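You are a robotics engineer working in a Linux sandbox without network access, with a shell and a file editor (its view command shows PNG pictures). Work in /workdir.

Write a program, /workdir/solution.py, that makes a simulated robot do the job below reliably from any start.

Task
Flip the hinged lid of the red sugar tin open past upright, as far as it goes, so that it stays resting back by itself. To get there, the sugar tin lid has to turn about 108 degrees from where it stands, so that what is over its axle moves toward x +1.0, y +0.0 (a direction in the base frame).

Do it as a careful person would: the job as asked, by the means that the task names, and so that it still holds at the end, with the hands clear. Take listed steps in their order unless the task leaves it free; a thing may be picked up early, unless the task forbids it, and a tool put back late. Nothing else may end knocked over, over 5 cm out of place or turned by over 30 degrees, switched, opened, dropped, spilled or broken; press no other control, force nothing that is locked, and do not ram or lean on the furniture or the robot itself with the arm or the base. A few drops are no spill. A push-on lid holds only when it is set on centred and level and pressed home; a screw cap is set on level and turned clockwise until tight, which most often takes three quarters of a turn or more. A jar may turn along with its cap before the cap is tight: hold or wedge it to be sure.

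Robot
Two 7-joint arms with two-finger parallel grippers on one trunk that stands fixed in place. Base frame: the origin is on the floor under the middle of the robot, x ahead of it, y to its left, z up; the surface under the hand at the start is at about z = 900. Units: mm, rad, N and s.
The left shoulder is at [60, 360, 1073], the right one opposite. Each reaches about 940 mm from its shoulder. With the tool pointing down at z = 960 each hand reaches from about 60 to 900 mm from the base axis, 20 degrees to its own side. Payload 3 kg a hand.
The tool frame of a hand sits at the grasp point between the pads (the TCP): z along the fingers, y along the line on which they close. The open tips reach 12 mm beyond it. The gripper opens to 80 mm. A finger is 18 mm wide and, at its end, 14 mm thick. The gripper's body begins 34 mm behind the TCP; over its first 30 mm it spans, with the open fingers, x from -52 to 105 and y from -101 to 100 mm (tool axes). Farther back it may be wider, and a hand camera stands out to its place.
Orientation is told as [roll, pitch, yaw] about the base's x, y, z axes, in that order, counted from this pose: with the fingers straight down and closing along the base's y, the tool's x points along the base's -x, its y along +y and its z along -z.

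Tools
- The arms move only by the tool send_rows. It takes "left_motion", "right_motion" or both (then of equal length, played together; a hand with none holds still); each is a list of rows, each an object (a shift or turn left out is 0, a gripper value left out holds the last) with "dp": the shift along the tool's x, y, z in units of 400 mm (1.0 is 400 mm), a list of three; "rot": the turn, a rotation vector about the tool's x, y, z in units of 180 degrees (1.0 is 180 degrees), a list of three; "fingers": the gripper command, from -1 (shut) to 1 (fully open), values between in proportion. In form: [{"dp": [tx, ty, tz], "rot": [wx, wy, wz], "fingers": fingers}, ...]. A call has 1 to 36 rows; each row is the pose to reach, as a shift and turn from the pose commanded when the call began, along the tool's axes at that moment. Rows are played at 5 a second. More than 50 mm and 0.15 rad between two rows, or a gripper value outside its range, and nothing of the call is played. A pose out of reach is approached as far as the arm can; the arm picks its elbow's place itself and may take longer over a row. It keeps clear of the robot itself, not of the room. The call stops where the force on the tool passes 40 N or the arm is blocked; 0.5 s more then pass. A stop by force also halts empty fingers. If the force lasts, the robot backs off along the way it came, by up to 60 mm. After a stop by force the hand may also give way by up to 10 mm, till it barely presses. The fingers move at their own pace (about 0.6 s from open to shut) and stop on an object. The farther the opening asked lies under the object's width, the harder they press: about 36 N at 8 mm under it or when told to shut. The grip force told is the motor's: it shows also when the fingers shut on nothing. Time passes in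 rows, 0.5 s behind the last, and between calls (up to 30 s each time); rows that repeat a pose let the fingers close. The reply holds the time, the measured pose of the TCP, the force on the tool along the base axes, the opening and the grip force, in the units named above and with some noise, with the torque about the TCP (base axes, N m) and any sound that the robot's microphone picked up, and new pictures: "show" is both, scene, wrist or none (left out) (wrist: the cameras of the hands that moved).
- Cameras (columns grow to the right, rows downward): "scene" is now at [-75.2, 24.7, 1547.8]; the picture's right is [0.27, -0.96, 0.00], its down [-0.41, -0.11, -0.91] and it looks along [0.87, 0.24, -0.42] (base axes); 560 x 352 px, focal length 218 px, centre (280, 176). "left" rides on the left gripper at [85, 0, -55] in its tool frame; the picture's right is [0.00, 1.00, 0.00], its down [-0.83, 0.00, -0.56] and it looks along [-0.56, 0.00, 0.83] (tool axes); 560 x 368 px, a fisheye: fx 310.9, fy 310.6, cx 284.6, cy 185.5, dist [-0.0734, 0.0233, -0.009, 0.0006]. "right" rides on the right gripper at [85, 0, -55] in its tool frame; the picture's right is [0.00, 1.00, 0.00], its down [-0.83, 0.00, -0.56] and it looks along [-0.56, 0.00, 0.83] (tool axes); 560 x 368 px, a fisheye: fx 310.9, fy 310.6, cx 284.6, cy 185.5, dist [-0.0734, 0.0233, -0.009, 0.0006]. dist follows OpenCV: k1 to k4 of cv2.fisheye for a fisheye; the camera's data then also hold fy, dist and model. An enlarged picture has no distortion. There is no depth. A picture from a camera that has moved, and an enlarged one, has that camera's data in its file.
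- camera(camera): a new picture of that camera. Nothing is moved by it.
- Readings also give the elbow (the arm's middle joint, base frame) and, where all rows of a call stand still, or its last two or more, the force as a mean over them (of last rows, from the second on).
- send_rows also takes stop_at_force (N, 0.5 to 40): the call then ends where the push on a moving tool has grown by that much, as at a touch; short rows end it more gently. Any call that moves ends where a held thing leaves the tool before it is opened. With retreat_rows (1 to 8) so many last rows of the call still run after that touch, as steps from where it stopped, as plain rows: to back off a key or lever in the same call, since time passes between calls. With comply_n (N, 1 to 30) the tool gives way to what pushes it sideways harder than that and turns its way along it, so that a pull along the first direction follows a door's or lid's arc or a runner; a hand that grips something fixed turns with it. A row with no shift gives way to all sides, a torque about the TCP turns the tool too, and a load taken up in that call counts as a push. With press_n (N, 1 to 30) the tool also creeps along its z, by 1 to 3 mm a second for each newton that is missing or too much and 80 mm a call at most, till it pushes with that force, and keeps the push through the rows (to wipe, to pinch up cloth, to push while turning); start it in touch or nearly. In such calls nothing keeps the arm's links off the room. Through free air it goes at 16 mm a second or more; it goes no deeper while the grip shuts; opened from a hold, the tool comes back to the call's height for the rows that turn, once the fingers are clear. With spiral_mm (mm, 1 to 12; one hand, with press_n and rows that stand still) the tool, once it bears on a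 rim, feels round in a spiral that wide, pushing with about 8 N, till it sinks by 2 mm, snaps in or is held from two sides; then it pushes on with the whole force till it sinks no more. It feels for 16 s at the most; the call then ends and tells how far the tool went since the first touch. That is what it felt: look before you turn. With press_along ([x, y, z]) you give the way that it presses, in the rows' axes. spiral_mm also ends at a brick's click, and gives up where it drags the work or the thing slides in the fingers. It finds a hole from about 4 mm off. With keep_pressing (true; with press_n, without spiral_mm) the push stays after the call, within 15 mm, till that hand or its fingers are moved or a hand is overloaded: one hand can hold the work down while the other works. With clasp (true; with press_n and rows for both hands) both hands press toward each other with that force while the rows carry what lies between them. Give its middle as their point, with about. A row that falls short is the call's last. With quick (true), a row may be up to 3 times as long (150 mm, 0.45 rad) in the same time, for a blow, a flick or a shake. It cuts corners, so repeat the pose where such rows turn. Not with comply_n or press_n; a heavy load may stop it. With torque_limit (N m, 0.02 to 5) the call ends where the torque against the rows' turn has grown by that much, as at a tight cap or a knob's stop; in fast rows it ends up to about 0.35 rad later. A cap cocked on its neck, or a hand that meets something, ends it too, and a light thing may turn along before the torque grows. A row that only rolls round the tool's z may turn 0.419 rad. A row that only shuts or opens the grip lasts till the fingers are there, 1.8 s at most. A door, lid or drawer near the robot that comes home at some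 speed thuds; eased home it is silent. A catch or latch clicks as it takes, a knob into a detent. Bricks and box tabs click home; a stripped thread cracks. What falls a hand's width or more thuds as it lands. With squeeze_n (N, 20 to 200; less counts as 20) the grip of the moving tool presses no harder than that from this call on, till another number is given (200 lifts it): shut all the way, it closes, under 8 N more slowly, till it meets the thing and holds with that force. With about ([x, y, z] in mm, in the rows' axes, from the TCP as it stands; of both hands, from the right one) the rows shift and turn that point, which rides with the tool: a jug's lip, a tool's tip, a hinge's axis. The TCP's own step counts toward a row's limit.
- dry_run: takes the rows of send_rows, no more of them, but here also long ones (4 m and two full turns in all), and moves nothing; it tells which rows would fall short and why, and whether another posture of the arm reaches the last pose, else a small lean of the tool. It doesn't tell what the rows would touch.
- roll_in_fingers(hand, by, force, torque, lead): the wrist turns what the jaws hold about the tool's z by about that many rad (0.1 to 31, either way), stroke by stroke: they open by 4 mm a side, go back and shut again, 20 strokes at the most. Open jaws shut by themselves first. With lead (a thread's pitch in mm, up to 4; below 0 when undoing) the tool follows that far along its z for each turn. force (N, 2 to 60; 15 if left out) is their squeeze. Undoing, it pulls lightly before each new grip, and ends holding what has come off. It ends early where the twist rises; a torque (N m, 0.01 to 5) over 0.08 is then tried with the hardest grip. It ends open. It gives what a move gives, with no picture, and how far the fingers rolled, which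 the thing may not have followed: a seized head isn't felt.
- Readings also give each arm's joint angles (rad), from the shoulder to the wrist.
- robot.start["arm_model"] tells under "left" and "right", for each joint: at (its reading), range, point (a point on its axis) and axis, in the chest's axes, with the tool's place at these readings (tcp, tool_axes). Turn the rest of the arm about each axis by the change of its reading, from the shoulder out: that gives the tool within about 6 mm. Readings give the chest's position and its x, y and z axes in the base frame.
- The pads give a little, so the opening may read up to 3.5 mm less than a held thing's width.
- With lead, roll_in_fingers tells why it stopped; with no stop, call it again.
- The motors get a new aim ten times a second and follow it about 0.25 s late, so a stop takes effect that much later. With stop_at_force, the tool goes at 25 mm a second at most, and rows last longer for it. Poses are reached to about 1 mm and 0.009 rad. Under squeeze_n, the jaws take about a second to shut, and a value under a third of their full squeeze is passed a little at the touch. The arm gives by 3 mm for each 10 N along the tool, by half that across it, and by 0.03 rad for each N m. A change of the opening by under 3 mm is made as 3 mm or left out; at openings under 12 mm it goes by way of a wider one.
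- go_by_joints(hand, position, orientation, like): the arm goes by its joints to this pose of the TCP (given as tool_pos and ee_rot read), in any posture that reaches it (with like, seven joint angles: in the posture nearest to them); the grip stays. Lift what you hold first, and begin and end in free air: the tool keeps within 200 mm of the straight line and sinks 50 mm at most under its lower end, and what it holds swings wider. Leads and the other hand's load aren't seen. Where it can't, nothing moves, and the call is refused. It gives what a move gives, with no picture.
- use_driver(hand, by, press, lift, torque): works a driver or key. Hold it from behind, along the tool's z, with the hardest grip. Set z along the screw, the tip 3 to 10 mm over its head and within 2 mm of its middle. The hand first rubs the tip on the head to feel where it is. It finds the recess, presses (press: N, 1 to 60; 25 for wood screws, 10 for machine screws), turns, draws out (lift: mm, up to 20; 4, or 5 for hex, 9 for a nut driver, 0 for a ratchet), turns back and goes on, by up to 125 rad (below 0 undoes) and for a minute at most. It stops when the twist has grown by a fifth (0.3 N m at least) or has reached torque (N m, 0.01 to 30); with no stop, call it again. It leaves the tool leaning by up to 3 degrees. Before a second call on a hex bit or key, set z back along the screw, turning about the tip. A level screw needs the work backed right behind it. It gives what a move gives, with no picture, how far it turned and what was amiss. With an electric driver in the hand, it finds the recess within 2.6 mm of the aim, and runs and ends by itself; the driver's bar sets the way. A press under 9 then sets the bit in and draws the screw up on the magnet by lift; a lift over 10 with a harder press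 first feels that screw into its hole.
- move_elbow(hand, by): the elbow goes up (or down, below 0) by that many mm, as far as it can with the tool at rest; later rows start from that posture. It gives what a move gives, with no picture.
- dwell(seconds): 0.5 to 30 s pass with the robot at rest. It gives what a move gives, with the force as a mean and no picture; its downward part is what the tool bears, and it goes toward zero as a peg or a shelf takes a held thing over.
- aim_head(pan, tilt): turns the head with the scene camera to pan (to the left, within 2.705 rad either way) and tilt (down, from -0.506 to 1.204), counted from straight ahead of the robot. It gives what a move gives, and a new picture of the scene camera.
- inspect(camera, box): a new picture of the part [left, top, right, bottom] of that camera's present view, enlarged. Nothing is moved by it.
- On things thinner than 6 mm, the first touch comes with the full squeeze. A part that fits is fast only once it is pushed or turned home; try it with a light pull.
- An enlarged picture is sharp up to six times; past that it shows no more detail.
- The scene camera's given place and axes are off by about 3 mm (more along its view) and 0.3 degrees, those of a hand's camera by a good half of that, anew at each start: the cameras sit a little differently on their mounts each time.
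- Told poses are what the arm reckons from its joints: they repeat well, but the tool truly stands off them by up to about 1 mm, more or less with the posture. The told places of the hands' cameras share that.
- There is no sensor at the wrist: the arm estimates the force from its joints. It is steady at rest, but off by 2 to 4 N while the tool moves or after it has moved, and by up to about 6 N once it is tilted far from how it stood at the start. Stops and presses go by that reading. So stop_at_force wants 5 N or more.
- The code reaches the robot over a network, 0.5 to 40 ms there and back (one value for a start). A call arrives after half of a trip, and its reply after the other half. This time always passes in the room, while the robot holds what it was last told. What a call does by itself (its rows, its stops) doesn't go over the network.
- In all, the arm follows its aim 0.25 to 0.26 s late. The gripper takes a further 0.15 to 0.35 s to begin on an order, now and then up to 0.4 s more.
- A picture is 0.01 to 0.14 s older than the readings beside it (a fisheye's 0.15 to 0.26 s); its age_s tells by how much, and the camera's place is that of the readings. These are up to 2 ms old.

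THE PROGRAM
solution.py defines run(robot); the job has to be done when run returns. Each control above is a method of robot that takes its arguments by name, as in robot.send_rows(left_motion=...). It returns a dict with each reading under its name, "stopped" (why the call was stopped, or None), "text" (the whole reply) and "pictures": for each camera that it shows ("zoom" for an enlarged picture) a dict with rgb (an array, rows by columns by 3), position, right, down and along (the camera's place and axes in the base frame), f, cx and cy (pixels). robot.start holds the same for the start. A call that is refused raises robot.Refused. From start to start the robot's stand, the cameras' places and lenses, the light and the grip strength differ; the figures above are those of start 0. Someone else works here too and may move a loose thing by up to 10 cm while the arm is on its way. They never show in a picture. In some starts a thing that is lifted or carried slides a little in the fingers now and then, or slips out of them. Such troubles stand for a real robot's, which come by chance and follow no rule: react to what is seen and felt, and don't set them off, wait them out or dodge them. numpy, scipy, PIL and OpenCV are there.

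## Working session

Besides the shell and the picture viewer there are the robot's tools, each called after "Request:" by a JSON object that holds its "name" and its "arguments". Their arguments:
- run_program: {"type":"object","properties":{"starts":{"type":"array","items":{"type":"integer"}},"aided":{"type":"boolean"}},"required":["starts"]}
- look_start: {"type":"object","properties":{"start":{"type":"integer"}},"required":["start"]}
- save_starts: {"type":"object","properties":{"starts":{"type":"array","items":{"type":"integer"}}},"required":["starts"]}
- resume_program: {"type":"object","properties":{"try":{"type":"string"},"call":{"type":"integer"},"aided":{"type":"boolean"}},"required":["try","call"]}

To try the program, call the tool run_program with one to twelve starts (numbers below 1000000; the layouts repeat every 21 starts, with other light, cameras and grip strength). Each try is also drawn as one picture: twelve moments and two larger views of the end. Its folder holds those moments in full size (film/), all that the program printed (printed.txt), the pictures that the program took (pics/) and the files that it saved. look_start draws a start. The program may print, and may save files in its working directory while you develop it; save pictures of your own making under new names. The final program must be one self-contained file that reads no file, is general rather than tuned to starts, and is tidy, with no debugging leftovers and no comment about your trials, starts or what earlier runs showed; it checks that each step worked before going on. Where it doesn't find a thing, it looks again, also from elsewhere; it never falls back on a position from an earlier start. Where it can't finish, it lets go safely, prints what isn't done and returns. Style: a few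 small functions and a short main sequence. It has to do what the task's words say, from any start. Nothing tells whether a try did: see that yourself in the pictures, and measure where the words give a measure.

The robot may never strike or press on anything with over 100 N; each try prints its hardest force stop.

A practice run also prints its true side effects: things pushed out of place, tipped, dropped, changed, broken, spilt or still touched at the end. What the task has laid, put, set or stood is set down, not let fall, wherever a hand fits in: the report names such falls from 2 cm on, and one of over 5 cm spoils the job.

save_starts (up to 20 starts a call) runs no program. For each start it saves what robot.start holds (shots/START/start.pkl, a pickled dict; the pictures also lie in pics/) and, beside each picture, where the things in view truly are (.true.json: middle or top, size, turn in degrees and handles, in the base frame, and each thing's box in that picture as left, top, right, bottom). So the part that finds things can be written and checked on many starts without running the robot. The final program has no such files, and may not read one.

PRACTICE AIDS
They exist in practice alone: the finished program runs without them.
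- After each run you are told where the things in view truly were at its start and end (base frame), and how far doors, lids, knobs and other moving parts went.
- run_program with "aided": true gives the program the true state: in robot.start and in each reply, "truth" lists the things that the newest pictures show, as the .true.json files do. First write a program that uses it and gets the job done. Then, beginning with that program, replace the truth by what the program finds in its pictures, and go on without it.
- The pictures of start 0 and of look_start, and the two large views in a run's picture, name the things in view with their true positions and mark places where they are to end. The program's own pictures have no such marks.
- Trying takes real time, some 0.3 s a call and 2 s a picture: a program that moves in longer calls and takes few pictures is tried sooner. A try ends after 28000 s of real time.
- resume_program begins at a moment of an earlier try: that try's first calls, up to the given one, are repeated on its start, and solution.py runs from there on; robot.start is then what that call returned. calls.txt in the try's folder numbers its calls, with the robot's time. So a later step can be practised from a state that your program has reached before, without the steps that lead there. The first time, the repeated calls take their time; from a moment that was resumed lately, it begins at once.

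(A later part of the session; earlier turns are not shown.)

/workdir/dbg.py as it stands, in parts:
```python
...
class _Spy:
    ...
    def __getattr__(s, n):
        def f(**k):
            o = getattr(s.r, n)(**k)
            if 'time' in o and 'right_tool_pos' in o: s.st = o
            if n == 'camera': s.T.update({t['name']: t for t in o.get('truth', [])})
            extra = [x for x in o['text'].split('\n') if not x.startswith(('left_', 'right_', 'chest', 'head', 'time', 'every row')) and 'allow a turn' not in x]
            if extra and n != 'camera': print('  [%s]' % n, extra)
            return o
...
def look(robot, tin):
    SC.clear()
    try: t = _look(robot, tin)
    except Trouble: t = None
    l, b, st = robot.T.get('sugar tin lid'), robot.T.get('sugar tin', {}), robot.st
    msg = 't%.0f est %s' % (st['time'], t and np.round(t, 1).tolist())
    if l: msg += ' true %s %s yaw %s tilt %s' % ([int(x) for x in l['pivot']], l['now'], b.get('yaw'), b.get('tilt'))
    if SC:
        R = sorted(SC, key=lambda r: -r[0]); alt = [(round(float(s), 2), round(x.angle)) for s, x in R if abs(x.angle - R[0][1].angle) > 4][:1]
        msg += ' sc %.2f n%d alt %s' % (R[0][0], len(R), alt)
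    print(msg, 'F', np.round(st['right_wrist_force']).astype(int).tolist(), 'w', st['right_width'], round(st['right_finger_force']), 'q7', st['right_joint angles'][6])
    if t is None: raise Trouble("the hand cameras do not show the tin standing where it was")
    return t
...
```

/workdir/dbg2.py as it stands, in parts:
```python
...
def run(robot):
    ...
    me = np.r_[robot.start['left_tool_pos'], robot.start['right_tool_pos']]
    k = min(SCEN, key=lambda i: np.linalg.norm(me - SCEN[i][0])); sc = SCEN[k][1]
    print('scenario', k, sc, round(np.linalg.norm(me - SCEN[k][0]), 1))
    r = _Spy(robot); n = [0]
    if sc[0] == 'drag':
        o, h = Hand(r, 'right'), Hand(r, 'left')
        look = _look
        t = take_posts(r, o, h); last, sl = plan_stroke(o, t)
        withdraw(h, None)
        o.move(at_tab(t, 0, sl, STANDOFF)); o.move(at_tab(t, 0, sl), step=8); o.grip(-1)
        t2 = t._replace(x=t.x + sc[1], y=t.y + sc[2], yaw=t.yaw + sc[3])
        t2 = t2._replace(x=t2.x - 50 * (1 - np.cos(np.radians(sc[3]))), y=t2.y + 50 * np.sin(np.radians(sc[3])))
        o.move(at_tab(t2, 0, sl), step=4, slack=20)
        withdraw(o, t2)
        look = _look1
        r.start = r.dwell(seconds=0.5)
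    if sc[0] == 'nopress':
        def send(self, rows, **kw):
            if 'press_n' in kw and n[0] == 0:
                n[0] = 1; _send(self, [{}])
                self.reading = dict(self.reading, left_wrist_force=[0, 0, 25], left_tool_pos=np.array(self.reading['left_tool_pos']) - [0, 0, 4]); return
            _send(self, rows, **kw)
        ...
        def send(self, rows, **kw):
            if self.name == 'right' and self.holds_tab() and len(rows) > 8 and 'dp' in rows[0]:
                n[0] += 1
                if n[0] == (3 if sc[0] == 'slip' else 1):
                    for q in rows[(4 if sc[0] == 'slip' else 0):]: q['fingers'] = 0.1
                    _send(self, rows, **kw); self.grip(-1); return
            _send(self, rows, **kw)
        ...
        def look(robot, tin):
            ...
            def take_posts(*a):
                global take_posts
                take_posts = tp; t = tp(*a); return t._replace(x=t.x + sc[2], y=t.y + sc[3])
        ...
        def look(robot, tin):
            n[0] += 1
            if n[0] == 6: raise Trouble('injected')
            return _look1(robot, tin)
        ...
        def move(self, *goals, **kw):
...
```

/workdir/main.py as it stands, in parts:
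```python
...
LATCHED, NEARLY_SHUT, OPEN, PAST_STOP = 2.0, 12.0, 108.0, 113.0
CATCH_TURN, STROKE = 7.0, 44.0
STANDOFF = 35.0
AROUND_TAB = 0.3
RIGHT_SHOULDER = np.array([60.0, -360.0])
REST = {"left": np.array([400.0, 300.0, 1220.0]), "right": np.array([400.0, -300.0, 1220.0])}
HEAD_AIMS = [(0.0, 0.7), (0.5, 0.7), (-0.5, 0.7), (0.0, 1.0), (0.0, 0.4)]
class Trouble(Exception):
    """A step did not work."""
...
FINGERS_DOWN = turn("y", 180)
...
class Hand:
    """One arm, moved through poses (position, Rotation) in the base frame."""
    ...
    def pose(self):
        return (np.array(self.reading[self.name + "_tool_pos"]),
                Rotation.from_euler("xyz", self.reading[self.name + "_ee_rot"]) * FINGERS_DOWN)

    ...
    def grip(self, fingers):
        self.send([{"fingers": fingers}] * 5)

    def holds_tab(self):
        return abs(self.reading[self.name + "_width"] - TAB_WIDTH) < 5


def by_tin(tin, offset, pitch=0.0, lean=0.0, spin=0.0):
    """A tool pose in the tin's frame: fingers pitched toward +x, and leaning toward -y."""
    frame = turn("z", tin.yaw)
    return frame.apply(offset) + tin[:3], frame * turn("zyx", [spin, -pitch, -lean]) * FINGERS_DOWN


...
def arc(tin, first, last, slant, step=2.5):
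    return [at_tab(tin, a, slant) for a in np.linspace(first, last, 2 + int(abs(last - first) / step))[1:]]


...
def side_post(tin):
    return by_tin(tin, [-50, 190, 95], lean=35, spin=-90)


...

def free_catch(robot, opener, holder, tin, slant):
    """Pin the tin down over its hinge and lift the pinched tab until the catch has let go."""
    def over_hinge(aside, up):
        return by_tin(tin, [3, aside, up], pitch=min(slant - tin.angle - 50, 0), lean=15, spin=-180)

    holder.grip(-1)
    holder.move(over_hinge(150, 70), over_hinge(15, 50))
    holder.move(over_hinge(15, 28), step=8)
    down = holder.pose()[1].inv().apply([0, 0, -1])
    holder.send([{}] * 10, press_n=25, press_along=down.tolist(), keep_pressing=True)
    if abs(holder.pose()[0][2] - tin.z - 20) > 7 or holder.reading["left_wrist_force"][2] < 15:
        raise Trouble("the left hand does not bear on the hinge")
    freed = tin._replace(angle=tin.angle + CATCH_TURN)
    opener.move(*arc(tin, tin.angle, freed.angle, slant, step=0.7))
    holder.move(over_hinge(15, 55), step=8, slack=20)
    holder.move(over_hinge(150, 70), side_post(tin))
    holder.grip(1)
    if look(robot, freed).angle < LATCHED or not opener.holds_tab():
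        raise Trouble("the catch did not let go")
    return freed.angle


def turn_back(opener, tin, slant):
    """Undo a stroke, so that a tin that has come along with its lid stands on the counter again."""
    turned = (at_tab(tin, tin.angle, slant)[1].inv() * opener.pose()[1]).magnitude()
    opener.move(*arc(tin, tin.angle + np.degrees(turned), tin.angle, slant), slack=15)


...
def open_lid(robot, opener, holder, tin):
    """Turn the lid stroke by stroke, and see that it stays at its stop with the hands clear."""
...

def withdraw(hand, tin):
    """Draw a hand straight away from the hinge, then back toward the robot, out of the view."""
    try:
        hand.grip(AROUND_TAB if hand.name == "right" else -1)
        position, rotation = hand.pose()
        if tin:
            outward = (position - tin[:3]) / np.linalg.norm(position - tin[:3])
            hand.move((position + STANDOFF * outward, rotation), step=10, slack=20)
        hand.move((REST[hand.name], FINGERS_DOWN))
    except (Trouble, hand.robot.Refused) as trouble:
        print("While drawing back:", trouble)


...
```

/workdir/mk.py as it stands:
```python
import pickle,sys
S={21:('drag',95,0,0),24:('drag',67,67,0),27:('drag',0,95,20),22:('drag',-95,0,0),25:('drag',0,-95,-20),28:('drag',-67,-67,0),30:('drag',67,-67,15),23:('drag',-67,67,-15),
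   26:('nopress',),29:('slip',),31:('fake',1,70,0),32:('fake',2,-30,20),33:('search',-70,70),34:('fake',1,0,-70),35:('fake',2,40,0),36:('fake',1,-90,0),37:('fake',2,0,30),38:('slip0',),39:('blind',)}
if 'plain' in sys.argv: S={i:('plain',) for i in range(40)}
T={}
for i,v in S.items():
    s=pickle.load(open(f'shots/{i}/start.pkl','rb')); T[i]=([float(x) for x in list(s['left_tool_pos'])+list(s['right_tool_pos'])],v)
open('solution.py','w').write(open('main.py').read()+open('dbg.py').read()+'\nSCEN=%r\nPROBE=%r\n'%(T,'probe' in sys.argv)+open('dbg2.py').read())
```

Request:
{"name": "resume_program", "arguments": {"try": "019_start16", "call": 46, "aided": true}}

```text
start 16: the program ran to its end; ended at 77 s after 11 calls; force stops 0; side effects: caddy lid is still touched; picture: runs/020_start16/film.png
truly, at the start (base frame, mm): sugar tin lid middle [549.0, 0.0, 1025.0], turned to -0.0 degrees (shut 0.0, open 110.0); sugar tin middle [550.0, 0.0, 960.0], turned -90.0 degrees; fork middle [881.0, 207.0, 982.0], turned 117.0 degrees; spoon middle [907.0, 245.0, 995.0], turned 44.0 degrees
truly, at the end (base frame, mm): sugar tin lid middle [552.0, 3.0, 1031.0], turned to 0.0 degrees (shut 0.0, open 110.0); sugar tin middle [544.0, 3.0, 966.0], turned -91.0 degrees; tongs arm middle [876.0, -11.0, 996.0], turned to 0.2 degrees (shut 0.0, open 18.0); nylon scraper middle [891.0, 59.0, 1011.0], turned 73.0 degrees; kitchen tongs middle [904.0, -18.0, 1020.0], turned 167.0 degrees; wooden fork middle [902.0, 76.0, 1029.0], turned 88.0 degrees; utensil crock middle [915.0, 43.0, 970.0], turned -90.0 degrees; plastic cooking spoon middle [925.0, 87.0, 1047.0], turned 101.0 degrees; fork middle [881.0, 207.0, 982.0], turned 117.0 degrees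; fork middle [924.0, 152.0, 999.0], turned -83.0 degrees; nylon serving spoon middle [940.0, 7.0, 1044.0], turned -53.0 degrees; fork middle [910.0, 193.0, 999.0], turned -18.0 degrees; salt jar middle [938.0, -83.0, 959.0], turned -90.0 degrees; wooden spatula middle [964.0, 20.0, 1067.0], turned -27.0 degrees; fork middle [896.0, 229.0, 973.0], turned 96.0 degrees; spoon middle [945.0, 168.0, 997.0], turned -54.0 degrees
truly, parts that move: sugar tin lid turns from 0 (shut) to 110 (open) degrees: -0 at the start, -0 to 0.1 on the way, 0 at the end; tongs arm turns from 0 (shut) to 18 (open) degrees: 0.2 at the start, 0.2 to 0.2 on the way, 0.2 at the end
start L [602.4, 18.1, 1041.3] [-5.4, 1.5, 20.4] R [480.4, 3.3, 1025.5] [1.2, -0.6, 2.5] 27.4 32.1 None
up L [603.1, 18.2, 1041.2] [-2.7, 1.2, 19.8] R [481.3, 3.3, 1026.7] [2.5, -1.1, -1.6] 27.4 32.1 None
up L [603.2, 17.7, 1041.2] [-3.0, 0.8, 20.0] R [481.3, 2.8, 1027.7] [5.0, 0.8, -3.8] 27.4 32.1 None
up L [603.4, 17.6, 1041.3] [-2.9, 0.1, 20.1] R [481.7, 2.7, 1029.3] [5.8, 0.0, -4.1] 27.4 31.3 None
up L [603.2, 17.6, 1041.3] [-0.8, -0.3, 18.4] R [479.8, 3.6, 1034.6] [-0.8, -2.8, 1.4] 29.3 0.2 None
up L [604.6, 17.7, 1041.1] [2.5, -2.3, 18.8] R [480.7, 3.7, 1035.6] [-0.4, -1.1, -2.1] 27.4 32.3 None
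up L [604.9, 17.8, 1041.0] [3.0, -1.9, 19.3] R [481.3, 3.6, 1037.4] [-1.1, -1.4, -2.3] 27.4 32.1 None
up L [605.1, 17.9, 1040.7] [3.7, -2.3, 19.4] R [481.5, 3.8, 1039.7] [-0.5, -0.8, -5.1] 27.4 31.7 None
up L [605.1, 18.0, 1040.5] [3.9, -1.8, 18.9] R [482.0, 3.8, 1041.4] [-0.7, -0.8, -4.3] 27.4 32.1 None
up L [605.2, 18.2, 1040.2] [3.7, -1.4, 18.5] R [482.3, 3.4, 1043.8] [-1.4, -0.4, -2.6] 27.4 31.9 None
up L [605.4, 18.2, 1040.0] [2.4, -0.1, 20.1] R [483.0, 3.4, 1045.5] [-0.6, -1.1, -1.4] 27.4 31.8 None
```

```bash
cd /workdir && python - <<'EOF'
s=open('main.py').read()
s=s.replace('CATCH_TURN, STROKE = 7.0, 44.0\n','CATCH_TURN, STROKE = 10.0, 44.0\nPIN_FORCE = 34.5\n')
s=s.replace('1220.0]), "right": np.array([400.0, -300.0, 1220.0])','1180.0]), "right": np.array([400.0, -300.0, 1180.0])')
s=s.replace('''    def holds_tab(self):
''','''    def force(self):
        return np.linalg.norm(self.reading[self.name + "_wrist_force"])

    def holds_tab(self):
''')
a=s.index('def free_catch('); b=s.index('def turn_back(')
s=s[:a]+'''def pin_down(holder, tin):
    """Press on the hinge, just short of the arm's force stop, so that the tin's foot cannot slide."""
    down = holder.pose()[1].inv().apply([0, 0, -1])
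    holder.send([{}] * 10, press_n=30, press_along=down.tolist(), keep_pressing=True)
    if abs(holder.pose()[0][2] - tin.z - 20) > 7 or holder.force() < 20:
        raise Trouble("the left hand does not bear on the hinge")
    for _ in range(6):
        if holder.force() < PIN_FORCE:
            holder.send([{"dp": (down / 400).tolist()}] * 3)


def free_catch(robot, opener, holder, tin, slant):
    """With the tin pinned down, lift the pinched tab until the catch has let go."""
    def over_hinge(aside, up):
        return by_tin(tin, [3, aside, up], pitch=min(slant - tin.angle - 52, 0), lean=15, spin=-180)

    holder.grip(-1)
    holder.move(over_hinge(150, 70), over_hinge(15, 50))
    holder.move(over_hinge(15, 28), step=8)
    pin_down(holder, tin)
    freed = tin._replace(angle=tin.angle + CATCH_TURN)
    opener.move(*arc(tin, tin.angle, freed.angle, slant, step=0.5), slack=10)
    holder.move(over_hinge(15, 65), step=8, slack=35)
    holder.move(over_hinge(150, 70), side_post(tin))
    holder.grip(1)
    if look(robot, freed).angle < LATCHED or not opener.holds_tab():
        raise Trouble("the catch did not let go")
    return freed.angle


'''+s[b:]
a=s.index('def withdraw(')
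s=s[:a]+'''def withdraw(robot, hand, fingers):
    """Let go, back off along the fingers, and rest near the robot with the elbow up."""
    try:
        hand.grip(fingers)
        hand.send([{"dp": [0, 0, -back / 400]} for back in range(10, 60, 10)])
        hand.move((REST[hand.name], FINGERS_DOWN))
        hand.reading = robot.move_elbow(hand=hand.name, by=300)
    except (Trouble, robot.Refused) as trouble:
        print("While drawing back:", trouble)


def run(robot):
    opener, holder = Hand(robot, "right"), Hand(robot, "left")
    for _ in range(6):
        try:
            tin = take_posts(robot, opener, holder)
            angle = open_lid(robot, opener, holder, tin)
            print(f"Done: the lid rests open at {angle:.0f} degrees.")
            return
        except (Trouble, robot.Refused) as trouble:
            print("Trouble:", trouble)
            withdraw(robot, holder, fingers=-1)
            withdraw(robot, opener, fingers=AROUND_TAB)
    print("Not done: the lid of the sugar tin is not fully open.")
'''
open('main.py','w').write(s)
d=open('dbg2.py').read()
d=d.replace("withdraw(h, None)","withdraw(r, h, -1)").replace("withdraw(o, t2)","withdraw(r, o, AROUND_TAB)")
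d=d.replace("left_wrist_force=[0, 0, 25]","left_wrist_force=[0, 0, 35]")
open('dbg2.py','w').write(d)
d=open('dbg.py').read()
d=d.replace("            if extra and n != 'camera'","            if n == 'send_rows' and 'right_motion' in k and o['left_wrist_force'][2] > 20: print('  pin', o['left_wrist_force'], o['right_wrist_force'], 'elbow z', o['left_elbow'][2])\n            if extra and n != 'camera'")
d=d.replace("    print(msg, 'F'","    if QUIET and t is not None and l and abs(t.angle - l['now']) < 4: msg = 't%.0f est %.1f true %s %s tilt %s sc %.2f' % (st['time'], t.angle, l['now'], [int(x) for x in l['pivot']], b.get('tilt'), R[0][0]); print(msg); return t\n    print(msg, 'F'")
d="\nQUIET = True"+d
open('dbg.py','w').write(d)
EOF
python mk.py && python -c "import solution; print('ok')"
```

```text
ok
```

Request:
{"name": "run_program", "arguments": {"starts": [25,30,23,26,29,38], "aided": true}}

```text
start 25: the program ran to its end; ended at 143 s after 93 calls; force stops 0; side effects: caddy was pushed out of place; picture: runs/021_start25/film.png
truly, at the start (base frame, mm): sugar tin lid middle [549.0, -50.0, 1025.0], turned to -0.0 degrees (shut 0.0, open 110.0); sugar tin middle [550.0, -50.0, 960.0], turned -90.0 degrees; fork middle [881.0, 157.0, 982.0], turned 117.0 degrees
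truly, at the end (base frame, mm): sugar tin lid middle [622.0, -177.0, 1070.0], turned to 109.4 degrees (shut 0.0, open 110.0); sugar tin middle [555.0, -154.0, 960.0], turned -109.0 degrees; wooden fork middle [902.0, 26.0, 1029.0], turned 88.0 degrees; nylon scraper middle [891.0, 9.0, 1011.0], turned 73.0 degrees; tongs arm middle [876.0, -61.0, 996.0], turned to 0.2 degrees (shut 0.0, open 18.0); plastic cooking spoon middle [925.0, 37.0, 1047.0], turned 101.0 degrees; fork middle [881.0, 157.0, 982.0], turned 117.0 degrees; kitchen tongs middle [904.0, -68.0, 1020.0], turned 167.0 degrees; fork middle [924.0, 102.0, 999.0], turned -83.0 degrees; fork middle [910.0, 143.0, 999.0], turned -18.0 degrees; utensil crock middle [915.0, -7.0, 970.0], turned -90.0 degrees; fork middle [896.0, 179.0, 973.0], turned 96.0 degrees; nylon serving spoon middle [940.0, -43.0, 1044.0], turned -53.0 degrees; spoon middle [945.0, 118.0, 997.0], turned -54.0 degrees; fork middle [910.0, 190.0, 984.0], turned 90.0 degrees; wooden spatula middle [964.0, -30.0, 1067.0], turned -27.0 degrees
truly, parts that move: sugar tin lid turns from 0 (shut) to 110 (open) degrees: -0 at the start, -0 to 110 on the way, 109.4 at the end; tongs arm turns from 0 (shut) to 18 (open) degrees: 0.2 at the start, 0.2 to 0.2 on the way, 0.2 at the end; washer start button slides from 0 (shut) to 2 (open) mm: -0 at the start, -0 to -0 on the way, -0 at the end; washer spin speed button slides from 0 (shut) to 2 (open) mm: -0 at the start, -0 to -0 on the way, -0 at the end; washer extra rinse button slides from 0 (shut) to 2 (open) mm: -0 at the start, -0 to -0 on the way, -0 at the end; washer temperature button slides from 0 (shut) to 2 (open) mm: -0 at the start, -0 to -0 on the way, -0 at the end; dishwasher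 start button slides from 0 (shut) to 2 (open) mm: -0 at the start, -0 to -0 on the way, -0 at the end; dishwasher quick button slides from 0 (shut) to 2 (open) mm: -0 at the start, -0 to -0 on the way, -0 at the end
scenario 25 ('drag', 0, -95, -20) 0.0
  [move_elbow] ['left hand out of reach, approached as far as the arm can: row 1']
  [move_elbow] ['right hand out of reach, approached as far as the arm can: row 1']
t51 est 0.0 true -0.0 [600, -162, 1022] tilt 0 sc 0.94
t58 est 0.0 true -0.0 [600, -162, 1022] tilt 0 sc 0.79
  pin [-1.4, 1.5, 34.5] [4.3, -1.8, -2.2] elbow z 1233.9
t91 est 6.9 true 9.5 [599, -164, 1022] tilt 0 sc 0.85
t97 est 38.1 true 37.6 [599, -164, 1022] tilt 0 sc 0.66
t106 est 37.4 true 37.5 [599, -164, 1022] tilt 0 sc 1.37
t116 est 72.1 true 74.7 [601, -168, 1023] tilt 0 sc 0.50
t126 est 76.0 true 76.0 [602, -168, 1022] tilt 0 sc 0.95
t135 est 110.3 true 110.0 [605, -171, 1022] tilt 1 sc 0.74
t143 est 109.9 true 109.4 [603, -171, 1022] tilt 0 sc 1.24
Done: the lid rests open at 110 degrees.

start 30: the program ran to its end; ended at 178 s after 109 calls; force stops 0; side effects: caddy was pushed out of place; picture: runs/021_start30/film.png
truly, at the start (base frame, mm): sugar tin lid middle [599.0, 0.0, 1025.0], turned to -0.0 degrees (shut 0.0, open 110.0); sugar tin middle [600.0, 0.0, 960.0], turned -90.0 degrees
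truly, at the end (base frame, mm): sugar tin lid middle [738.0, -47.0, 1070.0], turned to 109.8 degrees (shut 0.0, open 110.0); sugar tin middle [670.0, -67.0, 960.0], turned -74.0 degrees; wooden fork middle [952.0, 76.0, 1029.0], turned 88.0 degrees; nylon scraper middle [941.0, 59.0, 1011.0], turned 73.0 degrees; tongs arm middle [926.0, -11.0, 996.0], turned to 0.2 degrees (shut 0.0, open 18.0); plastic cooking spoon middle [975.0, 87.0, 1047.0], turned 101.0 degrees; kitchen tongs middle [954.0, -18.0, 1020.0], turned 167.0 degrees; fork middle [974.0, 152.0, 999.0], turned -83.0 degrees; fork middle [960.0, 193.0, 999.0], turned -18.0 degrees; utensil crock middle [965.0, 43.0, 970.0], turned -90.0 degrees; cutlery drainer middle [968.0, 210.0, 969.0], turned -90.0 degrees; spoon middle [995.0, 168.0, 997.0], turned -54.0 degrees; spoon middle [1007.0, 175.0, 1006.0], turned -29.0 degrees; nylon serving spoon middle [990.0, 7.0, 1044.0], turned -53.0 degrees; wooden spatula middle [1014.0, 20.0, 1067.0], turned -27.0 degrees; tongs lock ring middle [1027.0, -35.0, 1156.0], slid to 0.0 (shut 0.0, open 6.0)
truly, parts that move: sugar tin lid turns from 0 (shut) to 110 (open) degrees: -0 at the start, -0 to 110 on the way, 109.8 at the end; tongs arm turns from 0 (shut) to 18 (open) degrees: 0.2 at the start, 0.2 to 0.2 on the way, 0.2 at the end; washer start button slides from 0 (shut) to 2 (open) mm: -0 at the start, -0 to -0 on the way, -0 at the end; washer spin speed button slides from 0 (shut) to 2 (open) mm: -0 at the start, -0 to -0 on the way, -0 at the end; washer extra rinse button slides from 0 (shut) to 2 (open) mm: -0 at the start, -0 to -0 on the way, -0 at the end; washer temperature button slides from 0 (shut) to 2 (open) mm: -0 at the start, -0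 to -0 on the way, -0 at the end; dishwasher start button slides from 0 (shut) to 2 (open) mm: -0 at the start, -0 to -0 on the way, -0 at the end; tongs lock ring slides from 0 (shut) to 6 (open) mm: 0 at the start, 0 to 0 on the way, 0 at the end
scenario 30 ('drag', 67, -67, 15) 0.0
  [move_elbow] ['left hand out of reach, approached as far as the arm can: row 1']
  [move_elbow] ['right hand out of reach, approached as far as the arm can: row 1']
t57 est 0.0 true -0.0 [716, -52, 1022] tilt 0 sc 0.94
t66 est 0.0 true -0.0 [716, -52, 1022] tilt 0 sc 0.81
  pin [-2.4, -0.4, 37.3] [8.5, 1.6, -4.3] elbow z 1270.2
t99 est 7.6 true 9.7 [716, -52, 1022] tilt 0 sc 0.76
t104 est 35.3 true 36.6 [717, -52, 1022] tilt 0 sc 0.66
t114 est 36.1 true 36.5 [716, -52, 1022] tilt 0 sc 0.79
t123 est 74.3 true 73.7 [717, -52, 1022] tilt 0 sc 0.71
t132 est 73.8 true 73.7 [717, -52, 1022] tilt 0 sc 0.81
t141 est 110.0 true 110.0 [720, -52, 1022] tilt 1 sc 0.88
Trouble: the right hand fell short of its goal
  [move_elbow] ['left hand out of reach, approached as far as the arm can: row 1']
  [move_elbow] ['right hand out of reach, approached as far as the arm can: row 1']
t176 est 110.2 true 109.8 [719, -53, 1022] tilt 0 sc 0.96
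t178 est 110.1 true 109.8 [719, -53, 1022] tilt 0 sc 0.96
Done: the lid rests open at 110 degrees.

start 23: the program ran to its end; ended at 147 s after 91 calls; force stops 0; side effects: caddy was pushed out of place; picture: runs/021_start23/film.png
truly, at the start (base frame, mm): sugar tin lid middle [549.0, 0.0, 1025.0], turned to -0.0 degrees (shut 0.0, open 110.0); sugar tin middle [550.0, 0.0, 960.0], turned -90.0 degrees
truly, at the end (base frame, mm): sugar tin lid middle [551.0, 50.0, 1070.0], turned to 109.8 degrees (shut 0.0, open 110.0); sugar tin middle [482.0, 67.0, 960.0], turned -104.0 degrees; fork middle [881.0, 207.0, 982.0], turned 117.0 degrees; dishwasher power button middle [388.0, 63.0, 783.0], slid to -0.0 (shut 0.0, open 2.0); dishwasher eco button middle [388.0, 19.0, 783.0], slid to -0.0 (shut 0.0, open 2.0); dishwasher auto button middle [388.0, -13.0, 783.0], slid to -0.0 (shut 0.0, open 2.0); fork middle [896.0, 229.0, 973.0], turned 96.0 degrees; dishwasher intensive button middle [388.0, -45.0, 783.0], slid to -0.0 (shut 0.0, open 2.0); washer start button middle [351.0, 333.0, 776.0], slid to -0.0 (shut 0.0, open 2.0); fork middle [910.0, 240.0, 984.0], turned 90.0 degrees; dishwasher quick button middle [388.0, -77.0, 783.0], slid to -0.0 (shut 0.0, open 2.0); fork middle [923.0, 264.0, 996.0], turned 90.0 degrees; wooden fork middle [902.0, 76.0, 1029.0], turned 88.0 degrees; cutlery drainer middle [918.0, 210.0, 969.0], turned -90.0 degrees; fork middle [924.0, 152.0, 999.0], turned -83.0 degrees; plastic cooking spoon middle [925.0, 87.0, 1047.0], turned 101.0 degrees
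truly, parts that move: sugar tin lid turns from 0 (shut) to 110 (open) degrees: -0 at the start, -0 to 110 on the way, 109.8 at the end; tongs arm turns from 0 (shut) to 18 (open) degrees: 0.2 at the start, 0.2 to 0.2 on the way, 0.2 at the end; washer start button slides from 0 (shut) to 2 (open) mm: -0 at the start, -0 to -0 on the way, -0 at the end; washer spin speed button slides from 0 (shut) to 2 (open) mm: -0 at the start, -0 to -0 on the way, -0 at the end; washer extra rinse button slides from 0 (shut) to 2 (open) mm: -0 at the start, -0 to -0 on the way, -0 at the end; dishwasher power button slides from 0 (shut) to 2 (open) mm: -0 at the start, -0 to -0 on the way, -0 at the end; dishwasher eco button slides from 0 (shut) to 2 (open) mm: -0 at the start, -0 to -0 on the way, -0 at the end; dishwasher auto button slides from 0 (shut) to 2 (open) mm: -0 at the start, -0 to -0 on the way, -0 at the end
scenario 23 ('drag', -67, 67, -15) 0.0
  [move_elbow] ['left hand out of reach, approached as far as the arm can: row 1']
  [move_elbow] ['right hand out of reach, approached as far as the arm can: row 1']
t56 est 0.0 true -0.0 [531, 54, 1022] tilt 0 sc 0.93
t64 est 0.0 true -0.0 [531, 54, 1022] tilt 0 sc 0.83
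  pin [-4.0, 0.5, 32.6] [3.5, 0.7, -3.6] elbow z 1354.2
  [send_rows] ['right hand out of reach, approached as far as the arm can: row 21 (row 21: the arm would meet the other arm; short by 4.0 mm and 0.035 rad)']
t95 est 6.6 true 8.1 [531, 54, 1022] tilt 0 sc 0.73
t100 est 38.0 true 37.9 [529, 56, 1022] tilt 0 sc 0.72
t108 est 36.7 true 36.9 [531, 55, 1022] tilt 0 sc 0.85
t118 est 77.2 true 76.6 [530, 55, 1023] tilt 0 sc 0.62
t129 est 76.0 true 76.1 [530, 55, 1022] tilt 0 sc 0.80
t138 est 110.4 true 110.0 [533, 54, 1022] tilt 1 sc 0.74
t147 est 110.0 true 109.8 [532, 55, 1022] tilt 0 sc 0.95
Done: the lid rests open at 110 degrees.

start 26: the program ran to its end; ended at 172 s after 106 calls; force stops 0; side effects: none; picture: runs/021_start26/film.png
truly, at the start (base frame, mm): sugar tin lid middle [549.0, 0.0, 1025.0], turned to -0.0 degrees (shut 0.0, open 110.0); sugar tin middle [550.0, 0.0, 960.0], turned -90.0 degrees
truly, at the end (base frame, mm): sugar tin lid middle [631.0, 2.0, 1070.0], turned to 109.9 degrees (shut 0.0, open 110.0); sugar tin middle [559.0, 2.0, 960.0], turned -90.0 degrees; fork middle [881.0, 207.0, 982.0], turned 117.0 degrees; fork middle [896.0, 229.0, 973.0], turned 96.0 degrees; wooden fork middle [902.0, 76.0, 1029.0], turned 88.0 degrees; nylon scraper middle [891.0, 60.0, 1011.0], turned 73.0 degrees; fork middle [910.0, 193.0, 999.0], turned -18.0 degrees; fork middle [910.0, 240.0, 984.0], turned 90.0 degrees; plastic cooking spoon middle [925.0, 88.0, 1047.0], turned 101.0 degrees; spoon middle [907.0, 245.0, 995.0], turned 44.0 degrees; fork middle [924.0, 152.0, 999.0], turned -83.0 degrees; fork middle [923.0, 264.0, 996.0], turned 90.0 degrees; cutlery drainer middle [918.0, 210.0, 969.0], turned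 -90.0 degrees; tongs arm middle [876.0, -11.0, 996.0], turned to 0.2 degrees (shut 0.0, open 18.0); spoon middle [945.0, 168.0, 997.0], turned -54.0 degrees; washer start button middle [350.0, 333.0, 776.0], slid to -0.0 (shut 0.0, open 2.0)
truly, parts that move: sugar tin lid turns from 0 (shut) to 110 (open) degrees: -0 at the start, -0 to 110 on the way, 109.9 at the end; tongs arm turns from 0 (shut) to 18 (open) degrees: 0.2 at the start, 0.2 to 0.2 on the way, 0.2 at the end; dishwasher auto button slides from 0 (shut) to 2 (open) mm: -0 at the start, -0 to -0 on the way, -0 at the end; dishwasher eco button slides from 0 (shut) to 2 (open) mm: -0 at the start, -0 to -0 on the way, -0 at the end; dishwasher intensive button slides from 0 (shut) to 2 (open) mm: -0 at the start, -0 to -0 on the way, -0 at the end; dishwasher power button slides from 0 (shut) to 2 (open) mm: -0 at the start, -0 to -0 on the way, -0 at the end; dishwasher quick button slides from 0 (shut) to 2 (open) mm: -0 at the start, -0 to -0 on the way, -0 at the end; washer start button slides from 0 (shut) to 2 (open) mm: -0 at the start, -0 to -0 on the way, -0 at the end
scenario 26 ('nopress',) 0.0
t12 est 0.0 true -0.0 [601, 0, 1022] tilt 0 sc 0.94
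t20 est 0.1 true -0.0 [601, 0, 1022] tilt 0 sc 0.81
t47 est None true [600, 1, 1021] 0.0 yaw -90.0 tilt 10 sc 0.75 n5 alt [(0.45, 34)] F [-1, 0, -3] w 27.3 31 q7 1.225
Trouble: the hand cameras do not show the tin standing where it was
  [move_elbow] ['left hand out of reach, approached as far as the arm can: row 1']
  [move_elbow] ['right hand out of reach, approached as far as the arm can: row 1']
t78 est 0.0 true -0.0 [600, 1, 1022] tilt 0 sc 0.94
t86 est 0.0 true -0.0 [600, 1, 1022] tilt 0 sc 0.81
  pin [-3.2, 0.3, 35.0] [1.3, -1.0, -0.5] elbow z 1337.2
t120 est 7.1 true 9.7 [601, 1, 1022] tilt 0 sc 0.89
t125 est 34.7 true 35.3 [600, 2, 1022] tilt 0 sc 0.70
t134 est 35.1 true 35.3 [601, 2, 1022] tilt 0 sc 1.30
t144 est 70.6 true 73.4 [603, 2, 1022] tilt 0 sc 0.56
t154 est 74.0 true 74.0 [604, 2, 1022] tilt 0 sc 0.98
t164 est 110.5 true 110.0 [609, 2, 1022] tilt 0 sc 0.82
t172 est 110.3 true 109.9 [610, 2, 1022] tilt 0 sc 0.94
Done: the lid rests open at 110 degrees.

start 29: the program ran to its end; ended at 127 s after 84 calls; force stops 0; side effects: none; picture: runs/021_start29/film.png
truly, at the start (base frame, mm): sugar tin lid middle [549.0, 0.0, 1025.0], turned to -0.0 degrees (shut 0.0, open 110.0); sugar tin middle [550.0, 0.0, 960.0], turned -90.0 degrees
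truly, at the end (base frame, mm): sugar tin lid middle [629.0, -12.0, 1070.0], turned to 110.0 degrees (shut 0.0, open 110.0); sugar tin middle [557.0, -13.0, 960.0], turned -89.0 degrees; fork middle [881.0, 207.0, 982.0], turned 117.0 degrees; fork middle [896.0, 229.0, 973.0], turned 96.0 degrees; wooden fork middle [902.0, 76.0, 1029.0], turned 88.0 degrees; nylon scraper middle [891.0, 60.0, 1011.0], turned 73.0 degrees; fork middle [910.0, 193.0, 999.0], turned -18.0 degrees; fork middle [910.0, 240.0, 984.0], turned 90.0 degrees; plastic cooking spoon middle [925.0, 88.0, 1047.0], turned 101.0 degrees; spoon middle [907.0, 245.0, 995.0], turned 44.0 degrees; fork middle [924.0, 152.0, 999.0], turned -83.0 degrees; fork middle [923.0, 264.0, 996.0], turned 90.0 degrees; cutlery drainer middle [918.0, 210.0, 969.0], turned -90.0 degrees; tongs arm middle [876.0, -11.0, 996.0], turned to 0.2 degrees (shut 0.0, open 18.0); fork middle [931.0, 262.0, 997.0], turned 86.0 degrees; spoon middle [945.0, 168.0, 997.0], turned -54.0 degrees
truly, parts that move: sugar tin lid turns from 0 (shut) to 110 (open) degrees: -0 at the start, -0 to 110 on the way, 110 at the end; tongs arm turns from 0 (shut) to 18 (open) degrees: 0.2 at the start, 0.2 to 0.2 on the way, 0.2 at the end; dishwasher auto button slides from 0 (shut) to 2 (open) mm: -0 at the start, -0 to -0 on the way, -0 at the end; dishwasher eco button slides from 0 (shut) to 2 (open) mm: -0 at the start, -0 to -0 on the way, -0 at the end; dishwasher intensive button slides from 0 (shut) to 2 (open) mm: -0 at the start, -0 to -0 on the way, -0 at the end; dishwasher power button slides from 0 (shut) to 2 (open) mm: -0 at the start, -0 to -0 on the way, -0 at the end; dishwasher quick button slides from 0 (shut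) to 2 (open) mm: -0 at the start, -0 to -0 on the way, -0 at the end; tongs lock ring slides from 0 (shut) to 6 (open) mm: 0 at the start, 0 to 0 on the way, 0 at the end
scenario 29 ('slip',) 0.0
t12 est 0.0 true -0.0 [601, 0, 1022] tilt 0 sc 0.94
t20 est 0.0 true -0.0 [601, 0, 1022] tilt 0 sc 0.75
  pin [-7.7, 1.3, 34.1] [6.6, 2.1, -0.9] elbow z 1340.1
t52 est 7.2 true 9.6 [601, -2, 1022] tilt 0 sc 0.83
t57 est 35.4 true 37.7 [601, -3, 1022] tilt 0 sc 0.64
t67 est 37.3 true 37.6 [601, -3, 1022] tilt 0 sc 0.76
t78 est 48.7 true 49.3 [601, -6, 1022] tilt 0 sc 0.64
t90 est 48.9 true 49.3 [601, -6, 1022] tilt 0 sc 1.34
t99 est 77.9 true 80.3 [603, -10, 1023] tilt 0 sc 0.60
t109 est 78.4 true 78.3 [605, -9, 1022] tilt 0 sc 0.99
t118 est 110.9 true 110.0 [610, -12, 1022] tilt 1 sc 0.83
t126 est 110.5 true 110.0 [608, -12, 1022] tilt 0 sc 0.95
Done: the lid rests open at 110 degrees.

start 38: the program ran to its end; ended at 176 s after 108 calls; force stops 0; side effects: none; picture: runs/021_start38/film.png
truly, at the start (base frame, mm): sugar tin lid middle [549.0, 0.0, 1025.0], turned to -0.0 degrees (shut 0.0, open 110.0); sugar tin middle [550.0, 0.0, 960.0], turned -90.0 degrees
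truly, at the end (base frame, mm): sugar tin lid middle [628.0, 2.0, 1070.0], turned to 110.0 degrees (shut 0.0, open 110.0); sugar tin middle [556.0, 0.0, 960.0], turned -88.0 degrees; fork middle [881.0, 207.0, 982.0], turned 117.0 degrees; fork middle [896.0, 229.0, 973.0], turned 96.0 degrees; dishwasher auto button middle [388.0, -13.0, 783.0], slid to -0.0 (shut 0.0, open 2.0); dishwasher eco button middle [388.0, 19.0, 783.0], slid to -0.0 (shut 0.0, open 2.0); wooden fork middle [902.0, 76.0, 1029.0], turned 88.0 degrees; dishwasher intensive button middle [388.0, -45.0, 783.0], slid to -0.0 (shut 0.0, open 2.0); dishwasher power button middle [388.0, 63.0, 783.0], slid to -0.0 (shut 0.0, open 2.0); dishwasher quick button middle [388.0, -77.0, 783.0], slid to -0.0 (shut 0.0, open 2.0); nylon scraper middle [891.0, 60.0, 1011.0], turned 73.0 degrees; fork middle [910.0, 193.0, 999.0], turned -18.0 degrees; fork middle [910.0, 240.0, 984.0], turned 90.0 degrees; plastic cooking spoon middle [925.0, 88.0, 1047.0], turned 101.0 degrees; spoon middle [907.0, 245.0, 995.0], turned 44.0 degrees; fork middle [924.0, 152.0, 999.0], turned -83.0 degrees
truly, parts that move: sugar tin lid turns from 0 (shut) to 110 (open) degrees: -0 at the start, -0 to 110 on the way, 110 at the end; tongs arm turns from 0 (shut) to 18 (open) degrees: 0.2 at the start, 0.2 to 0.2 on the way, 0.2 at the end; dishwasher power button slides from 0 (shut) to 2 (open) mm: -0 at the start, -0 to -0 on the way, -0 at the end; dishwasher eco button slides from 0 (shut) to 2 (open) mm: -0 at the start, -0 to -0 on the way, -0 at the end; dishwasher auto button slides from 0 (shut) to 2 (open) mm: -0 at the start, -0 to -0 on the way, -0 at the end; dishwasher intensive button slides from 0 (shut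) to 2 (open) mm: -0 at the start, -0 to -0 on the way, -0 at the end; dishwasher quick button slides from 0 (shut) to 2 (open) mm: -0 at the start, -0 to -0 on the way, -0 at the end; dishwasher delay button slides from 0 (shut) to 2 (open) mm: -0 at the start, -0 to -0 on the way, -0 at the end
scenario 38 ('slip0',) 0.0
t12 est 0.0 true -0.0 [601, 0, 1022] tilt 0 sc 0.94
t20 est 0.2 true -0.0 [601, 0, 1022] tilt 0 sc 0.80
  pin [0.4, -0.2, 35.3] [0.4, -0.5, 2.6] elbow z 1339.1
  pin [0.3, -0.1, 35.1] [-0.9, -0.2, 2.3] elbow z 1339.1
t56 est 0.0 true -0.0 [599, 1, 1022] tilt 0 sc 0.81
Trouble: the catch did not let go
  [move_elbow] ['left hand out of reach, approached as far as the arm can: row 1']
  [move_elbow] ['right hand out of reach, approached as far as the arm can: row 1']
t86 est 0.0 true -0.0 [599, 1, 1022] tilt 0 sc 0.94
t93 est 0.1 true -0.0 [599, 1, 1022] tilt 0 sc 0.80
  pin [-3.6, -1.9, 35.1] [6.4, 0.0, -0.4] elbow z 1333.9
t124 est 7.7 true 10.2 [598, 1, 1022] tilt 0 sc 0.82
t129 est 38.3 true 38.2 [598, 1, 1022] tilt 0 sc 0.64
t139 est 38.0 true 38.0 [599, 1, 1022] tilt 0 sc 1.30
t149 est 77.3 true 77.0 [598, 0, 1023] tilt 1 sc 0.66
t158 est 77.8 true 77.6 [601, 2, 1022] tilt 0 sc 0.98
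t167 est 110.7 true 110.0 [606, 2, 1022] tilt 0 sc 0.83
t176 est 110.3 true 110.0 [607, 2, 1022] tilt 0 sc 1.21
Done: the lid rests open at 110 degrees.
```

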